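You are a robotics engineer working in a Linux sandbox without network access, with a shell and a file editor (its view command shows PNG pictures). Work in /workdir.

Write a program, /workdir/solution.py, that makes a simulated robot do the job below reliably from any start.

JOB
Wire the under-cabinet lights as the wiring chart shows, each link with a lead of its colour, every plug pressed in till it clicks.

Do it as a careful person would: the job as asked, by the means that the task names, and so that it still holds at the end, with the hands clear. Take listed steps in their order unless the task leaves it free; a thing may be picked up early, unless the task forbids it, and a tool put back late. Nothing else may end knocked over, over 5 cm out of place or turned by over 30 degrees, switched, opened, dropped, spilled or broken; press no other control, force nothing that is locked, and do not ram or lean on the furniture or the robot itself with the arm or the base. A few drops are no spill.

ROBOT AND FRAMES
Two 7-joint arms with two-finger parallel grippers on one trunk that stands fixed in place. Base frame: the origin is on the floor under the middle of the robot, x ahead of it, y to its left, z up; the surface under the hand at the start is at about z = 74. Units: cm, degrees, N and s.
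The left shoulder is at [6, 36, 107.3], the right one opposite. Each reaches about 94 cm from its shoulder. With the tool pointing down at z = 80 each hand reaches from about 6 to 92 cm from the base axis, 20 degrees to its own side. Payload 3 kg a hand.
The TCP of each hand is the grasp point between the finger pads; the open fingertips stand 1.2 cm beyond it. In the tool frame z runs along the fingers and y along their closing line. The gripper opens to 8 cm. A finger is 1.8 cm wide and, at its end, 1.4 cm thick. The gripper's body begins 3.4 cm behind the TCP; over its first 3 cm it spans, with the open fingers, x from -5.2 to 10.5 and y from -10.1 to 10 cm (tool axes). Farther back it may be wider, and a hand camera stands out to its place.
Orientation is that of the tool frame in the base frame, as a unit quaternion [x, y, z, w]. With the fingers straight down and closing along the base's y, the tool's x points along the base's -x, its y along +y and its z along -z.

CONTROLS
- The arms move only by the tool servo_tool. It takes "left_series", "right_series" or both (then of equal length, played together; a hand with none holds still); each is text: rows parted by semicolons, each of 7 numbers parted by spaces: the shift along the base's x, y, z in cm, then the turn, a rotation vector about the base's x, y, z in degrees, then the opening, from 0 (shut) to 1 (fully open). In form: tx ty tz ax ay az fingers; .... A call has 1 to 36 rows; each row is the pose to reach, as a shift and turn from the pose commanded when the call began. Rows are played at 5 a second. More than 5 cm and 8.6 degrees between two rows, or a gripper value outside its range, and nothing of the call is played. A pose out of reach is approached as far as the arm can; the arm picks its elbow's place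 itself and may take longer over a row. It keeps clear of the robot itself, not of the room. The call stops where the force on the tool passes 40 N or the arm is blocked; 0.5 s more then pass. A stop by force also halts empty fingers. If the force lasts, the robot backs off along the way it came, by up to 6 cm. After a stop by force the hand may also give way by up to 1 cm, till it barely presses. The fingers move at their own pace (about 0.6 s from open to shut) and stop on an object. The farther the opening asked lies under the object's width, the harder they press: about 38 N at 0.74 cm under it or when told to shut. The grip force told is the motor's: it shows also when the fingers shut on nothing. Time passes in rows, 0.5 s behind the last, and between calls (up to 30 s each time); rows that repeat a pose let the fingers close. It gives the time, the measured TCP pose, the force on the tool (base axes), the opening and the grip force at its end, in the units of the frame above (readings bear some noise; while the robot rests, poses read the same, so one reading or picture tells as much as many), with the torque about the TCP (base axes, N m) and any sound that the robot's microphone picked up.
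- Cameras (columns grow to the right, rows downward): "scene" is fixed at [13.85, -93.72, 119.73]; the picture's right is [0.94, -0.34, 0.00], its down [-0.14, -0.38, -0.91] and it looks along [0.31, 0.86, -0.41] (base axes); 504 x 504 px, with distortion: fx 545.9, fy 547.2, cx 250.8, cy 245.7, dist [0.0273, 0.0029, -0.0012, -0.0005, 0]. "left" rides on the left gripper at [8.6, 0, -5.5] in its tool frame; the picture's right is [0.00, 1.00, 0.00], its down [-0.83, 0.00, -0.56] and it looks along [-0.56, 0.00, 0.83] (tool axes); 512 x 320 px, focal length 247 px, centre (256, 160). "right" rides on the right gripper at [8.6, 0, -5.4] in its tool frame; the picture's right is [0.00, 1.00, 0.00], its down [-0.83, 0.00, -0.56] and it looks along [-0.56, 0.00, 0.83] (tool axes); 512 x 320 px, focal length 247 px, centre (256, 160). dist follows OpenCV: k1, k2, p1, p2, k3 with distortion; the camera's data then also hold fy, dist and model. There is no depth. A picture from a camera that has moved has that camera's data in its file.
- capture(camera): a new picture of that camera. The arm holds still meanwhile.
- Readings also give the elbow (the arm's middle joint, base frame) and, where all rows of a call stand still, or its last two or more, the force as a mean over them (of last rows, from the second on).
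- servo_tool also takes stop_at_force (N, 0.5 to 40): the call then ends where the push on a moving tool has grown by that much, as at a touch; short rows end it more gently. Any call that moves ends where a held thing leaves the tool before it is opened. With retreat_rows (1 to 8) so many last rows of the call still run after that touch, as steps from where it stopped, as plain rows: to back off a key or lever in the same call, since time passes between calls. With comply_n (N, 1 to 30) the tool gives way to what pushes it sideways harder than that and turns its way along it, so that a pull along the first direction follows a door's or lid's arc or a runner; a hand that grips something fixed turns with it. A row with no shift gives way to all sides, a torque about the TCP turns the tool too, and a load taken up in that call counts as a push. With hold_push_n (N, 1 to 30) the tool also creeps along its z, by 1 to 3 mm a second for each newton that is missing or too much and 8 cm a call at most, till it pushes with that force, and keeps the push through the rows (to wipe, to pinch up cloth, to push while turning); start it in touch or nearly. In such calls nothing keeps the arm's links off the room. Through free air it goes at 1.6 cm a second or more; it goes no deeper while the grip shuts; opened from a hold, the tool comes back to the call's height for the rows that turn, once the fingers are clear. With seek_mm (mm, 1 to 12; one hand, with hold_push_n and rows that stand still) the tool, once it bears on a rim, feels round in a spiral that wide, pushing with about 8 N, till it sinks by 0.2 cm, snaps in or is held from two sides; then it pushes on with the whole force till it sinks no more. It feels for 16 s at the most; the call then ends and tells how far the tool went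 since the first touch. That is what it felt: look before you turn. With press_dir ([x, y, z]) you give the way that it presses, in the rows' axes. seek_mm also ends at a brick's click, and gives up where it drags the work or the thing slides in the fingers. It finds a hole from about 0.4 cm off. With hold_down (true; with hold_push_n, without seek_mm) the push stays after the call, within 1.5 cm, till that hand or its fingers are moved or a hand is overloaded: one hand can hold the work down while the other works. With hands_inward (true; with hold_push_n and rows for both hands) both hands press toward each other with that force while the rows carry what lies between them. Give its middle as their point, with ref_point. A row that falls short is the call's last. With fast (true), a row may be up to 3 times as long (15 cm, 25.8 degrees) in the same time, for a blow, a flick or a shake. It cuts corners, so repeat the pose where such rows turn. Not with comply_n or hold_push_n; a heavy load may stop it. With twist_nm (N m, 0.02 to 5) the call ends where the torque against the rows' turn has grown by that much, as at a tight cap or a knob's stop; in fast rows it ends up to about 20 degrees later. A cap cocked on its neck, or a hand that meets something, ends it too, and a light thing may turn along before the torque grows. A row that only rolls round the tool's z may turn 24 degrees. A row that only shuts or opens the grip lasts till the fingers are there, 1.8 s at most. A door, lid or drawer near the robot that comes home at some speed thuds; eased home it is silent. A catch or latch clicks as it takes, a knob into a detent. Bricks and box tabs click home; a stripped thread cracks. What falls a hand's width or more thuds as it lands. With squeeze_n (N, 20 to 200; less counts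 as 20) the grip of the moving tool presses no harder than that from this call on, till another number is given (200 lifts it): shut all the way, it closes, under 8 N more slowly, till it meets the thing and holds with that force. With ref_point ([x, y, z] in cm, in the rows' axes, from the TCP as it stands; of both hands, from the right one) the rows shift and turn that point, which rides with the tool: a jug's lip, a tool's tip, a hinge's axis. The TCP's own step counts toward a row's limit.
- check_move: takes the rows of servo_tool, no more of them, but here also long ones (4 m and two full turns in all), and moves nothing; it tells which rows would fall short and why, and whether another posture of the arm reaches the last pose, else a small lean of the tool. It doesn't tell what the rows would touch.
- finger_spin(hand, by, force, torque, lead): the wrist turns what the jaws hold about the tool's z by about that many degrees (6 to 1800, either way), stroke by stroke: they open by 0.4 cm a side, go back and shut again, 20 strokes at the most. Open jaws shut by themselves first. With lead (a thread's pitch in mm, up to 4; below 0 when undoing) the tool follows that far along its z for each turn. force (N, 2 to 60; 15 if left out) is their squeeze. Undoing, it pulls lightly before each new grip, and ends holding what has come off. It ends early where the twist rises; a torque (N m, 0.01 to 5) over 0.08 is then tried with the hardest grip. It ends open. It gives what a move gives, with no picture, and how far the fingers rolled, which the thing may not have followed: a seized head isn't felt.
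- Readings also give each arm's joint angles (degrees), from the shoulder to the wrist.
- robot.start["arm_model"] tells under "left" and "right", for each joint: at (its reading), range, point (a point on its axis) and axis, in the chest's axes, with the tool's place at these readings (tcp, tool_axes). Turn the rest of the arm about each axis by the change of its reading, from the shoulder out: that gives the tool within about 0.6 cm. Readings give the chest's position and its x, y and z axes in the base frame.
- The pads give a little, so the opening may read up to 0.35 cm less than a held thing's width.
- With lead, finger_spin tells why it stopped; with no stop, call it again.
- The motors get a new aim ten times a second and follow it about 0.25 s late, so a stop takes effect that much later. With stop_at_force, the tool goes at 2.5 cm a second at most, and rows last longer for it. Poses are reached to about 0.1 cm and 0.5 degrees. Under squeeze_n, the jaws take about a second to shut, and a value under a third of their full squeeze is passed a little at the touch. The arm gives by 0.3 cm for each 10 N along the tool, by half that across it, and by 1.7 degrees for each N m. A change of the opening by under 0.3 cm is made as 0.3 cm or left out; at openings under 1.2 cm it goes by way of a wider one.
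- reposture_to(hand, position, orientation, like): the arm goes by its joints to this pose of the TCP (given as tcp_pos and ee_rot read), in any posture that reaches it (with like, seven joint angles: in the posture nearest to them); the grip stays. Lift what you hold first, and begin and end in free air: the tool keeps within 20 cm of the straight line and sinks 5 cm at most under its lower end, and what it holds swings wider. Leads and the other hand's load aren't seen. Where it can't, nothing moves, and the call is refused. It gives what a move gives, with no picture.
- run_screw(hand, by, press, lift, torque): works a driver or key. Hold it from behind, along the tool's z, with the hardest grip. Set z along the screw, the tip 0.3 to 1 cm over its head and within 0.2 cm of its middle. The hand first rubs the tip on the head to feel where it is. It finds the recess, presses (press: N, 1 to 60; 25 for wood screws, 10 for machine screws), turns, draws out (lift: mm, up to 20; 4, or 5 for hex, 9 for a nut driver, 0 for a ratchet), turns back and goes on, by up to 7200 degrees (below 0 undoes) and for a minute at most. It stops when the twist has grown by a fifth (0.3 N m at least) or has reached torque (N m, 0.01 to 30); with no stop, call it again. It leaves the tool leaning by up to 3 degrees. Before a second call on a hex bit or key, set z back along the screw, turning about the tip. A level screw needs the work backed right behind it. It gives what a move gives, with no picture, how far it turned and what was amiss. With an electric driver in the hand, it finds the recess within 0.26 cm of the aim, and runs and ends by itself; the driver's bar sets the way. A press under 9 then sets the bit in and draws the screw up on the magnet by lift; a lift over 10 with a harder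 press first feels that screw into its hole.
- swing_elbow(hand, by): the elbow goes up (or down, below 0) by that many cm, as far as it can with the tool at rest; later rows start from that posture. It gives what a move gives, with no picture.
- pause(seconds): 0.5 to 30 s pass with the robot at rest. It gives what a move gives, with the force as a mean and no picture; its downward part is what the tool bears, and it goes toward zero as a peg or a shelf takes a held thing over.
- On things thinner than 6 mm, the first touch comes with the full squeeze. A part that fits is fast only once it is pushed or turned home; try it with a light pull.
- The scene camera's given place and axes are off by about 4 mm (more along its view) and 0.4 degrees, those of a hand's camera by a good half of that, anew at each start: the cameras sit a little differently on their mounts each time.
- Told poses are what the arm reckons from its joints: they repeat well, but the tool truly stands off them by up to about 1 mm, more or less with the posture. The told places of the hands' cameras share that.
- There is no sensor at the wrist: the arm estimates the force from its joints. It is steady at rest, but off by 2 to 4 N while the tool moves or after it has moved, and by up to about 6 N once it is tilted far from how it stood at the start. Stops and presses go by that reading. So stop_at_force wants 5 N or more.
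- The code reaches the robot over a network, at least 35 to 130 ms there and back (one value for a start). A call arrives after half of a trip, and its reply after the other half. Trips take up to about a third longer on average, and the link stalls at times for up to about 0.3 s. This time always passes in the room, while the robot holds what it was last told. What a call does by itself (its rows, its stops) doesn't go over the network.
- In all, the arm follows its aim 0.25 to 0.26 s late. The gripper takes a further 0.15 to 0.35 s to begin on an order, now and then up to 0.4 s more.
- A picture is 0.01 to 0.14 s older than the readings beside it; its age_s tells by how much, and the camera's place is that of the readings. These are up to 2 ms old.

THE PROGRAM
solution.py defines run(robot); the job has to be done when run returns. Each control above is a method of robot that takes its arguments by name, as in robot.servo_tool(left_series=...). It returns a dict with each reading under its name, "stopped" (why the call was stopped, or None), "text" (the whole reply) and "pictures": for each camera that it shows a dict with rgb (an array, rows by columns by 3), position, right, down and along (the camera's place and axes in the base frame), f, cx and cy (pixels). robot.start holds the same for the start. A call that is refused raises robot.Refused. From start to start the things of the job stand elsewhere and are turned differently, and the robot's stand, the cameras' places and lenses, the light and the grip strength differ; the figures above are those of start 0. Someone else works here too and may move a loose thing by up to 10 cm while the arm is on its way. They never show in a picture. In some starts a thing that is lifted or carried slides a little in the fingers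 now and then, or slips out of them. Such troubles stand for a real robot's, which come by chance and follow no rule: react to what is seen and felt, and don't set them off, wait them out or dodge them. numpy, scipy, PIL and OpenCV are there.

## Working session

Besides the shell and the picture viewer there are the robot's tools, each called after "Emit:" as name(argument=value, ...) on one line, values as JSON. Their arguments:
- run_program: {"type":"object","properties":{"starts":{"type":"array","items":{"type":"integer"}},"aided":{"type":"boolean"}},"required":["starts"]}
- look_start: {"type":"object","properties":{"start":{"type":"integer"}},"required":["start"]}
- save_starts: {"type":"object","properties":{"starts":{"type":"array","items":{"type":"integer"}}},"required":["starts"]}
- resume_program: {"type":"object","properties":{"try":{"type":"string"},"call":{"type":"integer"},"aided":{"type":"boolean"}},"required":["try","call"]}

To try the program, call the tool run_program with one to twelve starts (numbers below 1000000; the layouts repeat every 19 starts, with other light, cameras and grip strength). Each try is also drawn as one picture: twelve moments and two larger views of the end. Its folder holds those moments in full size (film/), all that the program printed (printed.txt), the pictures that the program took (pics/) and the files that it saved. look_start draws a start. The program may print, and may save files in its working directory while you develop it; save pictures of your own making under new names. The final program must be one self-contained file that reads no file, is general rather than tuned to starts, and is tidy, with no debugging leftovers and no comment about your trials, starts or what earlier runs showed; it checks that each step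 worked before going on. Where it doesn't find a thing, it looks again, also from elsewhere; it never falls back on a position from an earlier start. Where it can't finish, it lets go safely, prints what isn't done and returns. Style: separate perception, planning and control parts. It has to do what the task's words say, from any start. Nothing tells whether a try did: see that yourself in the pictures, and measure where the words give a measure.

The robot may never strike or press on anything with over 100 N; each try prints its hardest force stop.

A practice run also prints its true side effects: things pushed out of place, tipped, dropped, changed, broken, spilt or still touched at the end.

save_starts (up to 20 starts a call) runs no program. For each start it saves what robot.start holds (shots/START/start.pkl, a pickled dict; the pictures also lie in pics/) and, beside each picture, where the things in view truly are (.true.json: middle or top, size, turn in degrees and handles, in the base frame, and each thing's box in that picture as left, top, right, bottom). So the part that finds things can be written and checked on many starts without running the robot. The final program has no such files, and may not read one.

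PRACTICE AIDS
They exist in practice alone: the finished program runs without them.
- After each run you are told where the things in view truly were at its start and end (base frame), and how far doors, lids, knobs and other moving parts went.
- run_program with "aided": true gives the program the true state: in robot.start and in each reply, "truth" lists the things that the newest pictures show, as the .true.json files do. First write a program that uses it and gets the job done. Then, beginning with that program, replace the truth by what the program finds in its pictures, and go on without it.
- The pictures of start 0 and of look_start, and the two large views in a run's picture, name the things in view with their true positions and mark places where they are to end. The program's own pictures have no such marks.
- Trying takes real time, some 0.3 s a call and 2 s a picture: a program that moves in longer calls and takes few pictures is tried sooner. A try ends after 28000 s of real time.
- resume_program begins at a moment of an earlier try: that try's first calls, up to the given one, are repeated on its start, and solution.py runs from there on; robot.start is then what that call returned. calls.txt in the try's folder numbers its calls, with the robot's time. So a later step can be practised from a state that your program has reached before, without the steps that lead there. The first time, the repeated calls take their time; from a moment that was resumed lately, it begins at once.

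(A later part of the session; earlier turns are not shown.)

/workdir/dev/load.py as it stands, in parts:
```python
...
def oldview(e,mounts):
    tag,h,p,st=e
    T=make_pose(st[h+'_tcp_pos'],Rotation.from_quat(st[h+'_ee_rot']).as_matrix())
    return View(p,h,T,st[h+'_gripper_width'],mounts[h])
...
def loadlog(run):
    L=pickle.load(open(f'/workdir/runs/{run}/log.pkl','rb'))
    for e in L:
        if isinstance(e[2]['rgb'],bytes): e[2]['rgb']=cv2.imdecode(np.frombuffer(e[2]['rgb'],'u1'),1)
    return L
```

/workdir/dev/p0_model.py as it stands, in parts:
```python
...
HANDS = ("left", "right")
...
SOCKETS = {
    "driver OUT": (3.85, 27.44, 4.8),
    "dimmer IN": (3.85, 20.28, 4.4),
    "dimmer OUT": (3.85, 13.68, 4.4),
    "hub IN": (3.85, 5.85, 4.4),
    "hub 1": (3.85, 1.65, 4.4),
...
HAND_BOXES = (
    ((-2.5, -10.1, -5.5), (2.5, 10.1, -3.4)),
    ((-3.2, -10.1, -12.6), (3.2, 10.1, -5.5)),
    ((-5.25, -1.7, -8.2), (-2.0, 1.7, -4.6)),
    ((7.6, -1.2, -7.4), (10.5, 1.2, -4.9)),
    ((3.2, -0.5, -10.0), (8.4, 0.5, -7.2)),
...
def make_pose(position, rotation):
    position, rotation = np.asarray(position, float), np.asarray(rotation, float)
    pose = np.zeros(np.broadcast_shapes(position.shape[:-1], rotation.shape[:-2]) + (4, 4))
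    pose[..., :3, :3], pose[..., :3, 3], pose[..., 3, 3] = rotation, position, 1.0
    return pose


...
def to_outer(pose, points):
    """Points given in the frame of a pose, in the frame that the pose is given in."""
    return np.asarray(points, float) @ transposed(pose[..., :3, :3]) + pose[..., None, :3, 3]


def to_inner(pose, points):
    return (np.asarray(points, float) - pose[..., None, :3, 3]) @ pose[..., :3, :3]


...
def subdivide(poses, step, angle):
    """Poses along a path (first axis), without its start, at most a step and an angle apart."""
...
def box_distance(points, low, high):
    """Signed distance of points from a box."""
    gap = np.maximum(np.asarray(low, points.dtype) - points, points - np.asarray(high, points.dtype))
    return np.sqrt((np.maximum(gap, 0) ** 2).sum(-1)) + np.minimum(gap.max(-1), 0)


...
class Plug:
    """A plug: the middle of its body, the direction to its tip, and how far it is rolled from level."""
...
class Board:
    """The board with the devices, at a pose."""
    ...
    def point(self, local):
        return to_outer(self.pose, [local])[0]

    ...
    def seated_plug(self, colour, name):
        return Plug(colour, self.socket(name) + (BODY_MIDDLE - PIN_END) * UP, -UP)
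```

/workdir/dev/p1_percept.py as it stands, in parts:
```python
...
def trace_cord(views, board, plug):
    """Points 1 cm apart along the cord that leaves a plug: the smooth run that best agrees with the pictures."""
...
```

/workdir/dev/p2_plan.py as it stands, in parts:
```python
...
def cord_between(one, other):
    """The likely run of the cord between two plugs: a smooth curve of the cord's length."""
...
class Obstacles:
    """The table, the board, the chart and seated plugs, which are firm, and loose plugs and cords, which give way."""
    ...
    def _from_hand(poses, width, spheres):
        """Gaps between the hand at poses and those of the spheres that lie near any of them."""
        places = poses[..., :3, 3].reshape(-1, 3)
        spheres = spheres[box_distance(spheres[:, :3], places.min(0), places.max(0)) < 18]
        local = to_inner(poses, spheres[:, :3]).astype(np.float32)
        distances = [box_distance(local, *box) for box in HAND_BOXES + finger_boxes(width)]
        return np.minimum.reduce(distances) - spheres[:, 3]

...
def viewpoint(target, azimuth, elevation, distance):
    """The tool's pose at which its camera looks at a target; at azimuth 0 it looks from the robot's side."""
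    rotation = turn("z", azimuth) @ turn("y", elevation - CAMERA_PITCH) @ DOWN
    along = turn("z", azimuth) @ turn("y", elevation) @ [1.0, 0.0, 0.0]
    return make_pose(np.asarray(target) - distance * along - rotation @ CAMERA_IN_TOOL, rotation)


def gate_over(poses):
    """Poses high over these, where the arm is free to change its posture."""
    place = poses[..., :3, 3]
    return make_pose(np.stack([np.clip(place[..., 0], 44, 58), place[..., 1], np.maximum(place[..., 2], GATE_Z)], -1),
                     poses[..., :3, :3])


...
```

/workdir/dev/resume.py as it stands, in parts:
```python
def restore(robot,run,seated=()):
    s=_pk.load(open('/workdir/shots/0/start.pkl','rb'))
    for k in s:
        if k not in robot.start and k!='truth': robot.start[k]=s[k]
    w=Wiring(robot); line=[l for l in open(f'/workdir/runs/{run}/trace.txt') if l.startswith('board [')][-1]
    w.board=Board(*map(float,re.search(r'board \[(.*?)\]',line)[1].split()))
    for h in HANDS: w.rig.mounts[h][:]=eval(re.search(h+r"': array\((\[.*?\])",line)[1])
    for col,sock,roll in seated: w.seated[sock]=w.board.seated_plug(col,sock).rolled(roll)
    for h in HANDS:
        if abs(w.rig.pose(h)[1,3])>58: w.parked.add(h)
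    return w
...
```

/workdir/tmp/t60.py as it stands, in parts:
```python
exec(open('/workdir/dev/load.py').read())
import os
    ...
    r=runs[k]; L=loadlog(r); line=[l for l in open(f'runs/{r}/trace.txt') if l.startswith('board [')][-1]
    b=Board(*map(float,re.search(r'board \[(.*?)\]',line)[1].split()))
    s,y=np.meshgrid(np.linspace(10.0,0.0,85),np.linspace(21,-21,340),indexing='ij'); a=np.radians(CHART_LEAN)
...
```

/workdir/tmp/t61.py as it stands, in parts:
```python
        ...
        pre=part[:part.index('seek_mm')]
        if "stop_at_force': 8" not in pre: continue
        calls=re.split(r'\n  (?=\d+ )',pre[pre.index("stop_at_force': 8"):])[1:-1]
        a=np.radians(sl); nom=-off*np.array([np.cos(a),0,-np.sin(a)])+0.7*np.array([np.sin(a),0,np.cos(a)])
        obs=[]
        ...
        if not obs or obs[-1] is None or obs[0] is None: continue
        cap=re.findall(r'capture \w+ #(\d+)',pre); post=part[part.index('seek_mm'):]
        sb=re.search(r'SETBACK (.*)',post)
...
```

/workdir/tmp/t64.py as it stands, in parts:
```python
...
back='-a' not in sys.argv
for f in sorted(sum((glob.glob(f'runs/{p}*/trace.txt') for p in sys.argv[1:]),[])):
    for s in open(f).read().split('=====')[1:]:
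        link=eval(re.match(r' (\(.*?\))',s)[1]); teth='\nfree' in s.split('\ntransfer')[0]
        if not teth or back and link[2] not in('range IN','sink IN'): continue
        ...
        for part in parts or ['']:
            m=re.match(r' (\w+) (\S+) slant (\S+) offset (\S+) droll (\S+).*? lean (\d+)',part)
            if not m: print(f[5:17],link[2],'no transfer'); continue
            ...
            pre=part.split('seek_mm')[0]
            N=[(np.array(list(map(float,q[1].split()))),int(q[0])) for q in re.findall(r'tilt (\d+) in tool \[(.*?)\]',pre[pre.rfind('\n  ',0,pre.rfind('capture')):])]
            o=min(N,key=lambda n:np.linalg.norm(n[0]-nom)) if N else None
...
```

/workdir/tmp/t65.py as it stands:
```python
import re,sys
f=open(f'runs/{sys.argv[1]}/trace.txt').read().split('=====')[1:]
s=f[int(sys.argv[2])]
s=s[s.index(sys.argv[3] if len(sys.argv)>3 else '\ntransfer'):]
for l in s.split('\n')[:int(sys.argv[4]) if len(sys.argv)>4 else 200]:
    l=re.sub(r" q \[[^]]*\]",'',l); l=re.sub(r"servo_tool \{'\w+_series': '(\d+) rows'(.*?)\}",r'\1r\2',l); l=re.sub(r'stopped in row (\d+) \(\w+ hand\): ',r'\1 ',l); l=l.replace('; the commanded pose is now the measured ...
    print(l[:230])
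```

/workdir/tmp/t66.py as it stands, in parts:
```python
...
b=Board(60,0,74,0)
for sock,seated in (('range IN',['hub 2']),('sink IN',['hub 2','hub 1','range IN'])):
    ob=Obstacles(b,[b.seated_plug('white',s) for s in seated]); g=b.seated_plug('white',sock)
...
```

```bash
cd /workdir && cat > tmp/t67.py <<'E'
exec(open('dev/load.py').read())
from numpy import array
note=lambda *a:None
R=[]
for f in sorted(sum((glob.glob(f'runs/{p}*/trace.txt') for p in sys.argv[2:]),[])):
    txt=open(f).read(); run=f.split('/')[1]; L=None
    bl=[l for l in txt.split('\n') if l.startswith('board [')]
    if not bl or '\n    near' not in txt: continue
    board=Board(*map(float,re.search(r'board \[(.*?)\]',bl[-1])[1].split()))
    mounts={h:np.array(eval(re.search(h+r"': array\((\[.*?\])",bl[-1])[1])) for h in HANDS}
    for s in txt.split('=====')[1:]:
        link=eval(re.match(r' (\(.*?\))',s)[1]); head=s.split('\ntransfer')[0]
        if '\nfree' not in head or link[2] not in('range IN','sink IN') or 'RESEAT' in s or '\ntransfer' not in s: continue
        part=s.split('\ntransfer')[1]
        m=re.match(r' (\w+) (\S+) slant (\S+) offset (\S+) droll (\S+)',part); sl,off=float(m[3]),float(m[4])
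        if 'seek_mm' not in part or sl<0: continue
        caps=[int(c) for c in re.findall(r'capture \w+ #(\d+)',head)][-4:]+[int(re.search(r'capture \w+ #(\d+)',part)[1])]
        t=re.search(r'\ntruth .*? (\[.*?\]) yaw \S+ tilt (\d+) \| err (\[.*?\]) mine az (\S+) tilt (\d+)',part)
        if not t: continue
        az,ti=np.radians([float(t[4]),float(t[5])]); ax=np.array([np.sin(ti)*np.cos(az),np.sin(ti)*np.sin(az),-np.cos(ti)])
        c=np.array(eval(t[1]))+np.array(list(map(float,t[3][1:-1].split())))+0.1*ax
        plug=Plug('white',c,ax)
        L=L or loadlog(run); views=[oldview(L[i],mounts) for i in caps]
        cord=trace_cord(views[:-1],board,plug)
        g=re.search(r"stop_at_force': 8\} t=\S+ (\[.*?\])",part); tool=make_pose(eval(g[1]),views[-1].tool_pose[:3,:3])
        pre=part[:part.index('seek_mm')]; a=np.radians(sl); nom=-off*np.array([np.cos(a),0,-np.sin(a)])+0.7*np.array([np.sin(a),0,np.cos(a)])
        calls=re.split(r'\n  (?=\d+ )',pre[pre.index("stop_at_force': 8"):]); obs=[]
        for cl in calls[:-1]:
            N=[(np.array(list(map(float,q[1].split()))),int(q[0])) for q in re.findall(r'tilt (\d+) in tool \[(.*?)\]',cl)]
            obs.append(min(N,key=lambda n:np.linalg.norm(n[0]-nom)) if N else None)
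        if obs[1] is None or obs[-1] is None: continue
        d=obs[-1][0]-nom
        R.append(dict(run=run,link=link[2],slant=sl,off=off,droll=m[5],az=t[4],tilt0=int(t[2]),tilt1=obs[1][1],tilt=obs[-1][1],perp=d@[np.cos(a),0,-np.sin(a)],along=d@[np.sin(a),0,np.cos(a)],cord=to_inner(tool,cord),tool=tool,plug=(plug.centre,plug.axis),caps=caps,err=np.array(list(map(float,t[3][1:-1].split())))@tool[:3,:3],board=board.place,regrips=part.count('\nregrip'),sb='SETBACK' in part))
pickle.dump(R,open(sys.argv[1],'wb')); print(len(R))
E
(python tmp/t67.py tmp/c1.pkl 021 028 & python tmp/t67.py tmp/c2.pkl 031 034 038 045; wait)
cat > tmp/t68.py <<'E'
exec(open('dev/load.py').read())
R=pickle.load(open('tmp/c1.pkl','rb'))+pickle.load(open('tmp/c2.pkl','rb'))
for r in R:
    c=r['cord'][:9]; fine=np.concatenate([np.linspace(a,b,4,endpoint=False) for a,b in zip(c[:-1],c[1:])])
    d=np.min([box_distance(fine,*b) for b in HAND_BOXES],0); r['pen']=-(d.min()-0.23)
    k=np.argmin(np.abs(fine[:,2]+4.6)); r['at']=fine[k]; k=np.argmin(np.abs(fine[:,2]+6.5)); r['at2']=fine[k]
for r in sorted(R,key=lambda r:(r['slant'],r['perp'])):
    a=np.radians(r['slant'])
    print(r['run'][:12],r['link'][:4],r['slant'],r['droll'],'az',r['az'],'t',r['tilt0'],r['tilt1'],r['tilt'],'perp %.2f al %.2f errperp %.2f'%(r['perp'],r['along'],-r['err']@[np.cos(a),0,-np.sin(a)]),'pen %.2f'%r['pen'],r['at'][:2].round(1),r['at2'][:2].round(1),r['regrips'],'SB'*r['sb'])
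E
python tmp/t68.py
```

```text
54
48
021_start79 sink 28.0 90 az 127 t 31 34 4 perp 0.12 al 0.17 errperp -0.13 pen -0.56 [-4.7  0.2] [-4.7  0.2] 1 
031_start128 sink 34.0 180 az -133 t 51 65 18 perp -0.62 al 0.09 errperp -0.20 pen 1.49 [-3.4  0.2] [-4.   0.5] 3 
028_start97 rang 34.0 180 az 120 t 31 38 8 perp -0.56 al 0.06 errperp -0.30 pen -0.26 [-5.8 -0.8] [-7. -1.] 1 
031_start125 rang 34.0 180 az -135 t 51 59 8 perp -0.53 al 0.07 errperp -0.21 pen 1.07 [-3.9 -0.1] [-4.7 -0.1] 0 
021_start76 rang 34.0 180 az 111 t 33 38 7 perp -0.51 al -0.02 errperp -0.45 pen 0.19 [-5.3 -0.4] [-6.5 -0.4] 1 
028_start110 rang 34.0 180 az -132 t 44 57 14 perp -0.50 al 0.37 errperp -0.06 pen 0.72 [-4.4 -0.1] [-5.2 -0.2] 1 
021_start79 sink 34.0 90 az 138 t 51 58 7 perp -0.49 al -0.02 errperp -0.15 pen 1.04 [-3.9  0.2] [-4.6  0.3] 3 SB
028_start105 rang 34.0 180 az -132 t 52 64 12 perp -0.49 al 0.37 errperp -0.27 pen 1.14 [-3.5 -0.1] [-6.4 -0.6] 3 SB
028_start104 rang 34.0 90 az 145 t 51 57 7 perp -0.48 al 0.11 errperp -0.27 pen 1.39 [-3.8  0.3] [-3.3  0.7] 0 
031_start119 sink 34.0 180 az 112 t 32 37 8 perp -0.45 al 0.04 errperp -0.11 pen 0.45 [-4.7 -0.3] [-6.2 -0.5] 0 
021_start86 rang 34.0 180 az -132 t 51 58 11 perp -0.44 al 0.16 errperp -0.15 pen 1.11 [-4.1 -0.3] [-4.7 -0.5] 0 
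038_start148 sink 34.0 180 az 138 t 51 57 6 perp -0.43 al 0.02 errperp -0.18 pen 1.02 [-4.1  0.1] [-4.7  0.3] 3 
021_start79 rang 34.0 180 az 133 t 49 56 7 perp -0.42 al 0.09 errperp -0.16 pen 1.53 [-4.1  0.3] [-3.6  0.5] 0 
031_start131 rang 34.0 180 az -117 t 53 59 8 perp -0.42 al 0.07 errperp -0.22 pen -1.32 [-5.2  0.7] [-5.2  0.7] 0 
028_start95 rang 34.0 180 az 117 t 31 36 9 perp -0.41 al -0.06 errperp -0.01 pen 1.13 [-3.9 -0.1] [-4.7  0. ] 0 
038_start148 rang 34.0 180 az 118 t 34 37 8 perp -0.40 al 0.06 errperp -0.12 pen 0.13 [-5.3 -0.5] [-6.2 -0.8] 1 
028_start103 rang 34.0 180 az 139 t 52 61 10 perp -0.39 al -0.06 errperp -0.10 pen 1.49 [-4.   0.3] [-4.2  0.3] 0 
021_start83 rang 34.0 180 az -136 t 50 57 9 perp -0.39 al -0.02 errperp -0.15 pen 0.99 [-4.5 -0.1] [-4.7 -0.5] 0 
031_start121 rang 34.0 180 az 121 t 40 47 8 perp -0.38 al 0.30 errperp -0.07 pen 0.85 [-4.2  0. ] [-5.1  0.1] 0 
028_start100 sink 34.0 180 az 110 t 33 37 9 perp -0.38 al 0.04 errperp -0.13 pen 0.42 [-4.8 -0.1] [-6.  -0.3] 1 
021_start91 rang 34.0 180 az -136 t 51 58 8 perp -0.38 al -0.06 errperp -0.07 pen 1.24 [-3.8 -0.1] [-4.6 -0.2] 1 
021_start81 sink 34.0 180 az 109 t 32 37 8 perp -0.38 al 0.02 errperp -0.06 pen 0.65 [-4.6 -0.2] [-5.7 -0.3] 0 
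038_start147 rang 34.0 180 az -138 t 51 57 6 perp -0.38 al -0.05 errperp -0.19 pen 0.94 [-4.3 -0.1] [-4.7 -0.7] 1 
021_start92 rang 34.0 180 az -119 t 47 55 9 perp -0.36 al 0.31 errperp -0.18 pen 0.93 [-4.2 -0. ] [-5.  -0.1] 0 
031_start130 rang 34.0 180 az 134 t 51 57 8 perp -0.35 al -0.02 errperp -0.11 pen 1.15 [-3.7  0.1] [-5.3  0.2] 0 
021_start80 rang 34.0 90 az 135 t 51 61 10 perp -0.34 al -0.03 errperp -0.07 pen 1.10 [-3.8  0.2] [-5.5  0.4] 0 
028_start102 rang 34.0 180 az -135 t 51 60 10 perp -0.34 al 0.13 errperp -0.16 pen 1.13 [-3.9 -0.2] [-4.5 -0.3] 1 
031_start121 sink 34.0 90 az 136 t 50 58 9 perp -0.33 al 0.06 errperp -0.13 pen 1.06 [-4.2  0. ] [-4.7  0.2] 2 
031_start124 rang 34.0 180 az -129 t 48 55 10 perp -0.33 al 0.26 errperp -0.05 pen 0.64 [-4.3 -0. ] [-7.  -0.6] 0 
028_start96 rang 34.0 180 az 120 t 32 40 8 perp -0.32 al 0.19 errperp -0.02 pen 0.78 [-4.3 -0. ] [-5.4 -0.2] 0 
021_start81 rang 34.0 180 az -136 t 51 59 9 perp -0.32 al 0.08 errperp -0.05 pen 0.94 [-4.1 -0. ] [-4.9 -0.1] 0 
038_start150 rang 34.0 90 az 138 t 51 57 8 perp -0.32 al -0.08 errperp -0.15 pen 1.49 [-3.5  0.4] [-2.9  0.5] 1 
031_start127 sink 34.0 90 az 142 t 52 58 7 perp -0.32 al 0.00 errperp -0.22 pen 1.18 [-4.   0.1] [-4.4  0.5] 0 
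038_start147 sink 34.0 90 az 139 t 51 59 9 perp -0.31 al 0.05 errperp -0.14 pen 0.73 [-4.4 -0.1] [-5.  -0.1] 1 
028_start99 rang 34.0 90 az 135 t 51 57 7 perp -0.30 al -0.05 errperp -0.06 pen 1.03 [-3.7  0.3] [-5.8  0.4] 0 
031_start129 sink 34.0 90 az 139 t 51 59 9 perp -0.30 al -0.05 errperp 0.03 pen 1.21 [-4.1  0.1] [-4.3  0.5] 2 
028_start105 sink 34.0 90 az 130 t 50 54 8 perp -0.30 al 0.22 errperp -0.08 pen 1.13 [-4.6 -0.1] [-4.3  0.7] 1 
028_start100 rang 34.0 180 az 139 t 51 58 9 perp -0.30 al 0.10 errperp -0.07 pen 1.08 [-3.7  0.1] [-5.7  0.1] 0 
028_start99 sink 34.0 180 az 156 t 54 64 10 perp -0.29 al -0.04 errperp 0.00 pen 1.04 [-4.1 -0.2] [-4.7 -0.4] 0 
021_start85 rang 34.0 90 az 137 t 51 59 9 perp -0.28 al -0.05 errperp 0.07 pen 0.99 [-4.3 -0. ] [-4.7 -0.1] 0 
028_start101 rang 34.0 90 az 142 t 51 58 13 perp -0.27 al -0.01 errperp -0.05 pen 1.57 [-4.1  0.1] [-4.   0.2] 0 
031_start126 sink 34.0 180 az 108 t 34 40 9 perp -0.25 al 0.29 errperp -0.00 pen 0.68 [-4.5 -0.1] [-5.7 -0.2] 0 
021_start86 sink 34.0 90 az 131 t 50 58 9 perp -0.24 al 0.10 errperp -0.09 pen 1.13 [-4.5  0. ] [-4.6  0.5] 1 
021_start92 sink 34.0 90 az 138 t 56 67 11 perp -0.23 al 0.15 errperp 0.03 pen 0.98 [-4.1 -0.1] [-4.8 -0.2] 1 
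021_start91 sink 34.0 90 az 141 t 51 55 5 perp -0.22 al 0.19 errperp -0.05 pen 1.24 [-4.4  0. ] [-4.2  0.6] 1 
021_start90 rang 34.0 90 az 130 t 51 57 8 perp -0.22 al -0.00 errperp -0.00 pen 0.52 [-4.2  0.3] [-6.5  1. ] 0 
028_start98 rang 34.0 180 az 134 t 51 57 9 perp -0.21 al 0.01 errperp -0.07 pen 1.80 [-3.8  0.2] [-3.6  0.1] 0 
031_start123 rang 34.0 180 az 144 t 45 53 11 perp -0.21 al 0.26 errperp -0.06 pen 0.07 [-5.   0.3] [-5.   0.3] 1 
028_start96 sink 34.0 180 az 117 t 32 34 6 perp -0.20 al -0.04 errperp -0.09 pen 0.38 [-5.  -0.3] [-6.  -0.3] 0 
038_start150 sink 34.0 90 az 138 t 50 54 4 perp -0.19 al 0.07 errperp -0.13 pen 1.17 [-4.6 -0. ] [-4.7  0.5] 1 
021_start93 rang 34.0 90 az 143 t 51 58 9 perp -0.19 al -0.18 errperp 0.00 pen 1.63 [-3.8  0.2] [-3.3  0.4] 0 
031_start123 sink 34.0 180 az 111 t 30 32 8 perp -0.17 al 0.08 errperp -0.23 pen -0.23 [-5.8 -0.6] [-7.  -0.7] 0 
021_start84 rang 34.0 180 az 139 t 51 59 10 perp -0.17 al -0.07 errperp 0.12 pen 1.77 [-3.9  0.1] [-3.8  0. ] 0 
021_start84 sink 34.0 180 az 137 t 45 53 8 perp -0.17 al 0.14 errperp 0.04 pen 1.11 [-4.   0.1] [-4.5  0.3] 1 
031_start114 sink 34.0 90 az 139 t 30 31 0 perp -0.15 al 0.03 errperp -0.15 pen -0.91 [-7.8 -0.4] [-7.8 -0.4] 0 
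028_start101 sink 34.0 90 az 140 t 51 55 4 perp -0.15 al -0.02 errperp 0.05 pen 1.08 [-4.1  0.1] [-4.7  0.3] 0 
021_start83 sink 34.0 90 az 135 t 50 54 5 perp -0.14 al 0.00 errperp 0.03 pen 1.07 [-4.4  0. ] [-4.6  0.6] 0 
031_start114 rang 34.0 180 az 113 t 36 40 8 perp -0.13 al 0.13 errperp -0.01 pen 0.37 [-5.  -0.4] [-6.  -0.5] 0 
031_start130 sink 34.0 180 az 130 t 51 61 10 perp -0.13 al -0.05 errperp 0.21 pen 1.19 [-4.   0.2] [-4.6  0.4] 1 
031_start129 rang 34.0 180 az 117 t 32 33 8 perp -0.13 al 0.10 errperp -0.01 pen -0.70 [-6.4 -0.6] [-7.3 -0.9] 0 
031_start125 sink 34.0 180 az 125 t 26 31 9 perp -0.10 al 0.10 errperp 0.17 pen 0.43 [-4.5 -0.6] [-6.6 -1.2] 0 
021_start90 sink 34.0 90 az 154 t 51 51 1 perp -0.09 al 0.34 errperp -0.06 pen 0.33 [-6.2 -0.3] [-5.7 -0.3] 0 
034_start116 sink 34.0 0 az 2 t 4 3 1 perp -0.07 al -0.43 errperp 0.02 pen 0.66 [-4.3 -0.4] [-6.2 -0.7] 1 SB
028_start97 sink 34.0 90 az 132 t 50 57 8 perp 0.02 al 0.13 errperp 0.12 pen 1.09 [-4.3  0.1] [-4.4  0.7] 0 
028_start105 rang 34.0 180 az -122 t 49 48 2 perp 0.03 al 0.07 errperp -0.08 pen -0.98 [-5.7 -0.8] [-5.7 -0.8] 0 
028_start103 sink 34.0 180 az 141 t 51 53 3 perp 0.14 al 0.22 errperp 0.03 pen 0.63 [-4.   0.2] [-5.4  0.4] 0 
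021_start80 sink 34.0 180 az 153 t 53 60 6 perp 0.17 al 0.04 errperp -0.01 pen 1.00 [-4.  -0.2] [-4.7 -0.3] 3 
021_start76 sink 34.0 90 az 135 t 50 52 4 perp 0.20 al 0.44 errperp 0.02 pen 0.39 [-4.4  0.1] [-5.6  0.2] 0 
021_start85 sink 34.0 90 az 142 t 51 54 3 perp 0.20 al 0.27 errperp 0.06 pen 1.34 [-3.8  0.1] [-4.   0.8] 0 
028_start98 sink 34.0 90 az 144 t 52 53 1 perp 0.22 al 0.41 errperp 0.13 pen 1.51 [-4.   0.2] [-3.6  0.7] 0 
028_start110 sink 34.0 90 az 141 t 50 53 4 perp 0.36 al 0.46 errperp -0.08 pen 0.51 [-6.4 -0.1] [-5.5  0.1] 0 
021_start93 sink 34.0 90 az 139 t 50 53 4 perp 0.39 al 0.17 errperp -0.07 pen 1.18 [-4.1  0.4] [-3.7  1.1] 0 
028_start102 sink 34.0 90 az 134 t 50 50 1 perp 0.59 al 0.83 errperp 0.03 pen 1.29 [-3.7  0.3] [-2.7  1.2] 0 
045_start147 sink 42.0 90 az -76 t 49 58 18 perp -0.65 al 0.29 errperp -0.15 pen 1.55 [-3.5  0.1] [-4.1 -0. ] 1 SB
045_start110 rang 42.0 180 az 116 t 32 33 10 perp -0.51 al 0.06 errperp -0.42 pen -0.59 [-6.2 -0.4] [-7.4 -0.4] 2 
045_start128 sink 42.0 90 az 139 t 51 55 9 perp -0.24 al 0.28 errperp -0.06 pen 0.34 [-5. -0.] [-5.5  0.1] 1 
045_start102 rang 42.0 180 az -132 t 51 53 11 perp -0.22 al 0.17 errperp -0.05 pen 0.27 [-5.2 -0.2] [-5.9 -0.3] 2 
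045_start147 rang 42.0 180 az -138 t 50 52 9 perp -0.21 al 0.09 errperp -0.10 pen 0.13 [-5.3 -0.1] [-5.5 -0.6] 1 
045_start102 sink 42.0 90 az 138 t 50 52 11 perp -0.18 al 0.10 errperp 0.04 pen 0.37 [-5.4  0. ] [-5.2  0.7] 4 
045_start150 sink 42.0 90 az 137 t 51 51 9 perp -0.15 al -0.03 errperp -0.21 pen 0.66 [-5.1  0.2] [-4.7  1.4] 2 
031_start119 rang 42.0 180 az 141 t 50 53 11 perp -0.14 al 0.10 errperp -0.09 pen 1.23 [-4.5  0.4] [-4.7  0.5] 2 
045_start128 rang 42.0 180 az -133 t 50 52 12 perp -0.13 al -0.04 errperp -0.05 pen -1.34 [-5.  -0.2] [-5.  -0.2] 2 
031_start128 rang 42.0 180 az 142 t 51 53 7 perp -0.11 al -0.01 errperp -0.04 pen 1.45 [-4.9  0.2] [-4.2  0.2] 0 
045_start105 rang 42.0 180 az -134 t 51 55 12 perp -0.07 al 0.50 errperp -0.26 pen 0.62 [-4.5 -0.2] [-6.7 -0.3] 2 
031_start131 sink 42.0 90 az 133 t 50 52 10 perp -0.03 al 0.10 errperp -0.01 pen -0.22 [-6.4  0.1] [-6.4  0.1] 1 
031_start126 rang 42.0 180 az -133 t 50 53 11 perp -0.01 al 0.08 errperp 0.07 pen 0.79 [-5.1 -0.2] [-4.7 -1.1] 2 
045_start110 sink 42.0 90 az 142 t 51 54 11 perp 0.00 al 0.11 errperp 0.01 pen 0.68 [-5.1  0.2] [-4.7  1.3] 3 
045_start105 sink 42.0 90 az 123 t 50 51 11 perp 0.01 al 0.16 errperp 0.01 pen -0.02 [-5.5  0.3] [-5.9  0.9] 4 
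031_start127 rang 42.0 90 az 151 t 56 57 10 perp 0.04 al -0.01 errperp -0.12 pen 0.05 [-5.4 -0.2] [-7.  -0.2] 2 
031_start124 sink 42.0 90 az 128 t 50 52 11 perp 0.05 al 0.27 errperp -0.11 pen 0.35 [-5.   0.2] [-5.4  0.6] 1 
045_start150 rang 42.0 180 az 150 t 51 52 9 perp 0.07 al -0.05 errperp 0.02 pen 1.56 [-4.9  0. ] [-4.  -0.3] 1 
034_start116 rang 50.0 180 az 118 t 34 35 8 perp -0.42 al -0.00 errperp -0.27 pen -0.76 [-6.5 -0.1] [-7.3 -0.1] 0 
034_start115 rang 50.0 180 az -146 t 46 47 1 perp -0.21 al 0.07 errperp -0.18 pen -1.83 [-8.8  0.7] [-8.8  0.7] 0 
034_start120 sink 50.0 90 az 141 t 51 52 1 perp -0.19 al 0.12 errperp -0.10 pen -1.37 [-7.   0.1] [-7.   0.1] 0 
034_start117 sink 50.0 90 az 139 t 52 53 3 perp -0.08 al 0.15 errperp -0.10 pen -0.45 [-6.   0.1] [-5.9  0.6] 0 
034_start114 rang 50.0 180 az 114 t 36 36 4 perp -0.07 al 0.18 errperp -0.08 pen -1.59 [-7.7 -0.4] [-8.  -0.5] 0 
034_start117 rang 50.0 90 az 141 t 52 53 2 perp -0.06 al 0.08 errperp -0.03 pen -0.36 [-7.3  0.3] [-7.3  0.3] 0 
034_start120 rang 50.0 90 az 139 t 51 51 0 perp -0.04 al 0.01 errperp -0.05 pen 0.55 [-5.7  0.1] [-4.9 -0.3] 0 
034_start114 sink 50.0 180 az 148 t 48 47 1 perp -0.01 al 0.03 errperp -0.08 pen -1.93 [-8.9 -1.2] [-8.9 -1.2] 0 
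034_start118 rang 50.0 180 az 134 t 51 51 1 perp 0.05 al 0.12 errperp 0.06 pen -0.72 [-7.6  0.2] [-7.6  0.2] 0 
034_start115 sink 50.0 180 az 113 t 33 32 1 perp 0.09 al 0.07 errperp -0.04 pen -0.85 [-6.7 -0.2] [-7.5 -0.3] 0 
034_start118 sink 50.0 180 az 156 t 52 53 1 perp 0.16 al 0.11 errperp 0.12 pen -1.25 [-6.9  0.1] [-6.9  0.1] 0 
```

```bash
cd /workdir && cat > tmp/t69.py <<'E'
import glob,re,sys
for f in sorted(sum((glob.glob(f'runs/{p}*/trace.txt') for p in sys.argv[2:]),[])):
    S=open(f).read().split('=====')[1:]
    for a,b in zip(S[:-1],S[1:]):
        if sys.argv[1] in a[:40] and sys.argv[1] in b[:40] and '\nfree' not in a and '\nfree' in b and '\ntransfer' in a:
            t=re.search(r'\ntransfer (\w)\w+ (\S+) slant (\S+) offset \S+ droll (\S+) grasp z (\[.*?\]) end z (\[.*?\]) \d+ goal y (\[.*?\])',a)
            fr=[x for x in re.findall(r'\(\[(\S+), (\S+), (\S+)\], \[(\S+), (\S+), (\S+)\], \S+, (\S+?)\)',b.split('\nfree')[1].split('\n')[0]) if float(x[5])<-0.2 and float(x[6])>0.68]
            src=re.search(r"stop_at_force': 8\} t=\S+ (\[.*?\])",a); ov=re.search(r"seek_mm.*? t=\S+ (\[.*?\])",a)
            if t and src and ov:
                s,o=eval(src[1]),eval(ov[1]); m=re.search(r'mine az (\S+) tilt (\d+)',b)
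                print(f[5:17],t[1],'s',t[3],'dr',t[4],'from %.0f %.0f'%(s[0]-o[0],s[1]-o[1]),'endz',t[6],'y',t[7],'->',fr and fr[0][:3],m and m.groups())
E
python tmp/t69.py "'hub 1'" 028 031 036 038 045 | sort -k3,4 | cut -c1-200
```

```text
028_start101 r s -58 dr 0 from -9 7 endz [ 0.55 -0.65 -0.53] y [-0.77 -0.64  0.  ] -> ('-3.0', '-3.3', '1.5') ('140', '51')
028_start102 r s -58 dr 0 from -14 0 endz [ 0.55 -0.65 -0.53] y [-0.77 -0.64  0.  ] -> ('-1.3', '-3.9', '1.6') ('134', '51')
028_start103 r s -58 dr 0 from -15 1 endz [ 0.55 -0.65 -0.53] y [-0.77 -0.64  0.  ] -> ('-2.4', '-3.7', '1.5') ('141', '51')
028_start104 r s -58 dr 0 from -13 -7 endz [ 0.55 -0.65 -0.53] y [-0.77 -0.64  0.  ] -> ('-2.5', '-3.5', '1.4') ('141', '52')
028_start110 r s -58 dr 0 from -11 3 endz [ 0.55 -0.65 -0.53] y [-0.77 -0.64  0.  ] -> ('-2.0', '-3.9', '1.6') ('141', '51')
028_start97/ r s -58 dr 0 from -16 1 endz [ 0.55 -0.65 -0.53] y [-0.77 -0.64  0.  ] -> ('-2.4', '-2.5', '1.5') ('132', '51')
028_start98/ r s -58 dr 0 from -10 3 endz [ 0.55 -0.65 -0.53] y [-0.77 -0.64  0.  ] -> ('-2.4', '-3.6', '1.4') ('144', '53')
028_start99/ r s -58 dr 0 from -16 -38 endz [ 0.42 -0.73 -0.53] y [-0.87 -0.5   0.  ] -> ('-4.9', '-4.4', '1.5') ('156', '55')
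031_start130 r s -58 dr 0 from -8 -42 endz [ 0.42 -0.73 -0.53] y [-0.87 -0.5   0.  ] -> ('-3.2', '-2.4', '1.4') ('130', '52')
031_start131 r s -58 dr 0 from -9 -4 endz [ 0.55 -0.65 -0.53] y [-0.77 -0.64  0.  ] -> ('-2.3', '-3.5', '1.5') ('133', '51')
036_start132 r s -58 dr 0 from -17 1 endz [ 0.55 -0.65 -0.53] y [-0.77 -0.64  0.  ] -> ('-2.0', '-3.4', '1.5') None
036_start135 r s -58 dr 0 from -16 0 endz [ 0.55 -0.65 -0.53] y [-0.77 -0.64  0.  ] -> ('-2.2', '-3.0', '1.5') None
036_start139 r s -58 dr 0 from -9 7 endz [ 0.55 -0.65 -0.53] y [-0.77 -0.64  0.  ] -> ('-3.0', '-3.2', '1.6') None
036_start140 r s -58 dr 0 from -14 0 endz [ 0.55 -0.65 -0.53] y [-0.77 -0.64  0.  ] -> ('-1.6', '-3.8', '1.7') None
038_start147 l s -58 dr 0 from -13 -3 endz [ 0.42 -0.73 -0.53] y [-0.87 -0.5   0.  ] -> ('-3.7', '-3.1', '1.6') ('139', '51')
038_start150 r s -58 dr 0 from -9 -4 endz [ 0.55 -0.65 -0.53] y [-0.77 -0.64  0.  ] -> ('-2.6', '-3.4', '1.6') ('138', '51')
045_start102 r s -58 dr 0 from -14 0 endz [ 0.55 -0.65 -0.53] y [-0.77 -0.64  0.  ] -> ('-2.8', '-3.1', '1.6') ('138', '51')
045_start110 r s -58 dr 0 from -10 3 endz [ 0.55 -0.65 -0.53] y [-0.77 -0.64  0.  ] -> ('-2.8', '-3.6', '1.6') ('142', '52')
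045_start128 r s -58 dr 0 from -13 -3 endz [ 0.42 -0.73 -0.53] y [-0.87 -0.5   0.  ] -> ('-3.5', '-3.2', '1.5') ('139', '53')
045_start150 r s -58 dr 0 from -9 -4 endz [ 0.55 -0.65 -0.53] y [-0.77 -0.64  0.  ] -> ('-2.3', '-3.5', '1.6') ('137', '51')
028_start100 l s 40 dr 180 from -14 -10 endz [-0.22 -0.6  -0.77] y [-0.94  0.34  0.  ] -> ('-5.5', '-0.5', '2.0') ('111', '30')
028_start95/ r s 40 dr 180 from -17 -2 endz [ 0.32 -0.56 -0.77] y [-0.87 -0.5   0.  ] -> ('-1.1', '1.8', '1.8') ('160', '41')
028_start96/ l s 40 dr 180 from -14 -36 endz [-0.22 -0.6  -0.77] y [-0.94  0.34  0.  ] -> ('-5.6', '-0.9', '2.0') ('117', '29')
031_start114 r s 40 dr 180 from -17 -2 endz [ 0.32 -0.56 -0.77] y [-0.87 -0.5   0.  ] -> ('-1.2', '2.2', '1.8') ('156', '42')
031_start119 l s 40 dr 180 from -14 -10 endz [-0.22 -0.6  -0.77] y [-0.94  0.34  0.  ] -> ('-5.5', '-0.6', '2.0') ('112', '29')
031_start121 l s 40 dr 180 from -14 -0 endz [ 0.32 -0.56 -0.77] y [-0.87 -0.5   0.  ] -> ('-3.3', '-3.0', '1.7') ('136', '50')
031_start123 l s 40 dr 180 from -14 -7 endz [-0.22 -0.6  -0.77] y [-0.94  0.34  0.  ] -> ('-5.3', '-0.7', '2.1') ('112', '22')
031_start125 l s 40 dr 180 from -8 6 endz [-0.22 -0.6  -0.77] y [-0.94  0.34  0.  ] -> ('-5.9', '-1.3', '2.0') ('128', '25')
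031_start126 l s 40 dr 180 from -13 -11 endz [-0.22 -0.6  -0.77] y [-0.94  0.34  0.  ] -> ('-5.4', '-0.4', '2.1') ('109', '32')
031_start127 l s 40 dr 180 from -6 2 endz [ 0.41 -0.49 -0.77] y [-0.77 -0.64  0.  ] -> ('-3.0', '-3.6', '1.5') ('142', '53')
031_start128 l s 40 dr 180 from -14 -3 endz [-0.22 -0.6  -0.77] y [-0.94  0.34  0.  ] -> [] ('-66', '51')
031_start129 l s 40 dr 180 from -11 3 endz [ 0.32 -0.56 -0.77] y [-0.87 -0.5   0.  ] -> ('-3.2', '-3.5', '1.6') ('139', '52')
036_start133 l s 40 dr 180 from -16 -2 endz [ 0.32 -0.56 -0.77] y [-0.87 -0.5   0.  ] -> ('-3.3', '-2.7', '1.6') None
036_start134 l s 40 dr 180 from -14 -36 endz [-0.22 -0.6  -0.77] y [-0.94  0.34  0.  ] -> ('-5.5', '-0.6', '2.1') None
036_start136 l s 40 dr 180 from -10 3 endz [ 0.32 -0.56 -0.77] y [-0.87 -0.5   0.  ] -> ('-3.7', '-3.0', '1.5') None
036_start137 r s 40 dr 180 from -16 -38 endz [ 0.32 -0.56 -0.77] y [-0.87 -0.5   0.  ] -> ('-4.6', '-4.4', '1.4') None
036_start138 l s 40 dr 180 from -14 -10 endz [-0.22 -0.6  -0.77] y [-0.94  0.34  0.  ] -> ('-6.5', '-0.4', '2.0') None
036_start141 l s 40 dr 180 from -16 1 endz [-0.22 -0.6  -0.77] y [-0.94  0.34  0.  ] -> ('-6.0', '-1.2', '1.9') None
036_start142 l s 40 dr 180 from -14 -7 endz [-0.22 -0.6  -0.77] y [-0.94  0.34  0.  ] -> ('-5.3', '-0.9', '2.1') None
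038_start148 l s 40 dr 180 from -11 3 endz [ 0.32 -0.56 -0.77] y [-0.87 -0.5   0.  ] -> ('-3.5', '-3.2', '1.6') ('138', '51')
045_start147 l s 40 dr 180 from -14 -3 endz [-0.22 -0.6  -0.77] y [-0.94  0.34  0.  ] -> [] ('-77', '50')
028_start105 l s 46 dr 180 from -10 -33 endz [ 0.36 -0.62 -0.69] y [-0.87 -0.5   0.  ] -> ('-2.7', '-2.9', '1.6') ('130', '50')
031_start124 l s 46 dr 180 from -10 -33 endz [ 0.36 -0.62 -0.69] y [-0.87 -0.5   0.  ] -> ('-2.7', '-2.7', '1.7') ('128', '50')
036_start143 l s 46 dr 180 from -10 -33 endz [ 0.36 -0.62 -0.69] y [-0.87 -0.5   0.  ] -> ('-3.0', '-1.5', '1.7') None
045_start105 l s 46 dr 180 from -10 -33 endz [ 0.36 -0.62 -0.69] y [-0.87 -0.5   0.  ] -> ('-2.5', '-2.3', '1.6') ('123', '49')
```

```bash
cd /workdir && python tmp/t65.py 045_start147 2 '
transfer' 14 | cut -c1-200; cat dev/vv.py; python dev/vv.py 045_start147 "[20,21,22,23,25,26,27,29,30]" 3 0.85
```

```text
transfer left 2.55 slant 40 offset 0.93 droll 180 grasp z [ 0.76 -0.04 -0.64] end z [-0.22 -0.6  -0.77] 100 goal y [-0.94  0.34  0.  ] lean 0
  86 6r t=193/275 [36.49, -9.51, 83.78] w 8.01 F [1.5, -3.0, 2.4] 
  87 capture left #19
hover [-0.08 -0.15 -0.  ] [-0.   -0.04  0.  ] 0.99 0.99 1.0
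truth white barrel plug [40.9, -9.9, 74.6] yaw -96.0 tilt 90 | err [-0.02  0.04  0.07] mine az -6 tilt 90
  88 4r t=195/278 [38.82, -9.68, 78.23] w 2.86 F [2.2, -2.1, 0.8] 
    near [40.9, -9.9, 74.6] yaw -96.0 tilt 90 in tool [-1.45  0.01  3.93]
  89 6r, saf: 8 t=197/280 [40.27, -9.77, 75.64] w 2.86 F [1.7, -2.5, 2.3] 
    near [41.3, -5.5, 74.6] yaw -96.0 tilt 90 in tool [-0.39 -4.35  1.15]
    near [40.9, -9.9, 74.6] yaw -96.0 tilt 90 in tool [-0.38  0.07  1.16]
  90 4r t=199/282 [40.27, -9.78, 75.66] w 1.26 F [2.1, -2.3, 2.5] 
    near [41.3, -5.5, 74.6] yaw -96.0 tilt 90 in tool [-0.41 -4.36  1.16]
    near [40.9, -9.8, 74.7] yaw -96.0 tilt 90 in tool [-0.33 -0.04  1.1 ]
exec(open('/workdir/dev/load.py').read())
L=loadlog(sys.argv[1]); idx=[i for i in eval(sys.argv[2]) if i<len(L)]; sc=float(sys.argv[4]) if len(sys.argv)>4 else 1
ims=[]
for i in idx:
    im=L[i][2]['rgb'][:,:,::-1]
    im=np.ascontiguousarray(im if L[i][1]=='scene' else im[::-1,::-1]); im=cv2.resize(im,None,fx=sc,fy=sc,interpolation=cv2.INTER_AREA if sc<1 else cv2.INTER_CUBIC)
    cv2.putText(im,f'#{i} {L[i][1][0]} c{L[i][0]}',(4,im.shape[0]-6),0,0.5,(0,255,255),1); ims.append(im)
cv2.imwrite('/workdir/tmp/v.png',mont(ims,int(sys.argv[3]) if len(sys.argv)>3 else 4)); print(len(L))
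32
```

View /workdir/tmp/v.png

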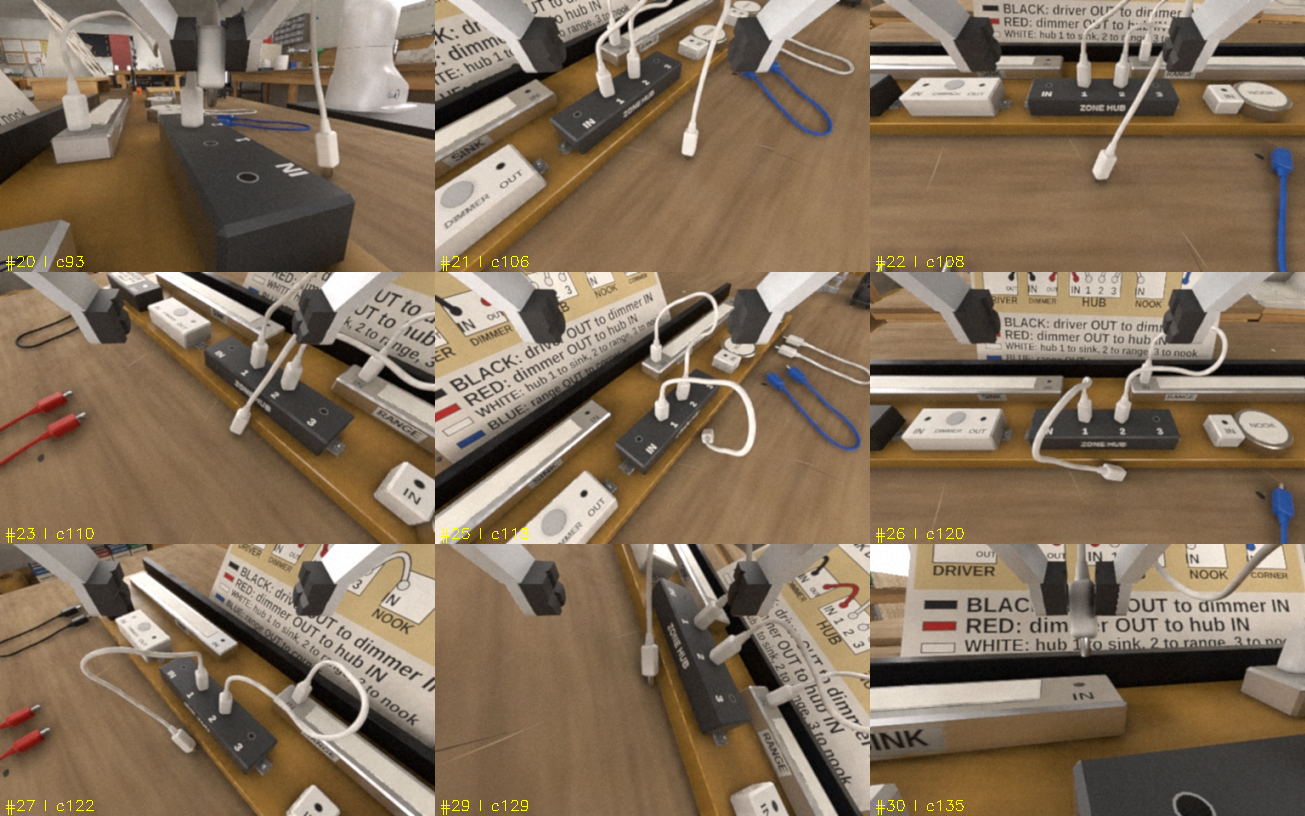

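```bash
cd /workdir && cat > tmp/t70.py <<'E'
exec(open('dev/load.py').read())
R=pickle.load(open('tmp/c1.pkl','rb'))+pickle.load(open('tmp/c2.pkl','rb'))
rows=[]
for r in R:
    b=Board(*r['board']); sock='hub 1' if r['link']=='sink IN' else 'hub 2'
    plug=Plug('white',*r['plug']); cord=np.concatenate([cord_between(b.seated_plug('white',sock),plug),to_outer(r['tool'],r['cord'])[:12]])
    ob=Obstacles(b,cords=[cord]); out=[]
    for lift in (0,2,3,4,5,6):
        tg=b.point(np.add(SOCKETS[sock],(-6,0,-2.5)))
        poses=[viewpoint(tg,a,e,18+e/10+lift) for a,e in ((-50,52),(0,45),(50,52),(0,80))]
        path=np.array(subdivide([gate_over(poses[0]),*poses,gate_over(poses[-1])],1,5))
        out.append(ob._from_hand(path,8.0,ob.cords).min(initial=20))
    rows.append([r['tilt0'],cord[:,2].max()]+out)
rows=np.array(rows)
for lo,hi in ((20,38),(38,48),(48,60)):
    m=(rows[:,0]>=lo)&(rows[:,0]<hi); print(lo,hi,m.sum(),'top',rows[m,1].mean().round(1),'min',rows[m,2:].min(0),'median',np.median(rows[m,2:],0))
E
python tmp/t70.py; grep -c "^free" runs/0{28,31,36,38,45}*/trace.txt | awk -F: '{printf "%s ", $2}'
```

```text
20 38 20 top 89.5 min [-0.75  0.53  1.48  2.44  3.39  4.34] median [-0.1   1.52  2.34  3.19  4.09  5.01]
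38 48 6 top 88.8 min [0.63 2.27 3.11 4.   4.92 5.86] median [1.73 3.32 4.19 5.11 6.05 7.01]
48 60 75 top 88.5 min [1.92 3.4  4.22 5.09 5.98 6.87] median [2.97 4.56 5.42 6.35 7.25 8.23]
6 6 6 6 21 7 6 6 6 6 6 7 7 6 6 6 10 6 6 8 10 6 6 6 6 6 6 6 6 6 6 6 6 6 6 6 3 3 3 2 2 2 2 3 2 
```

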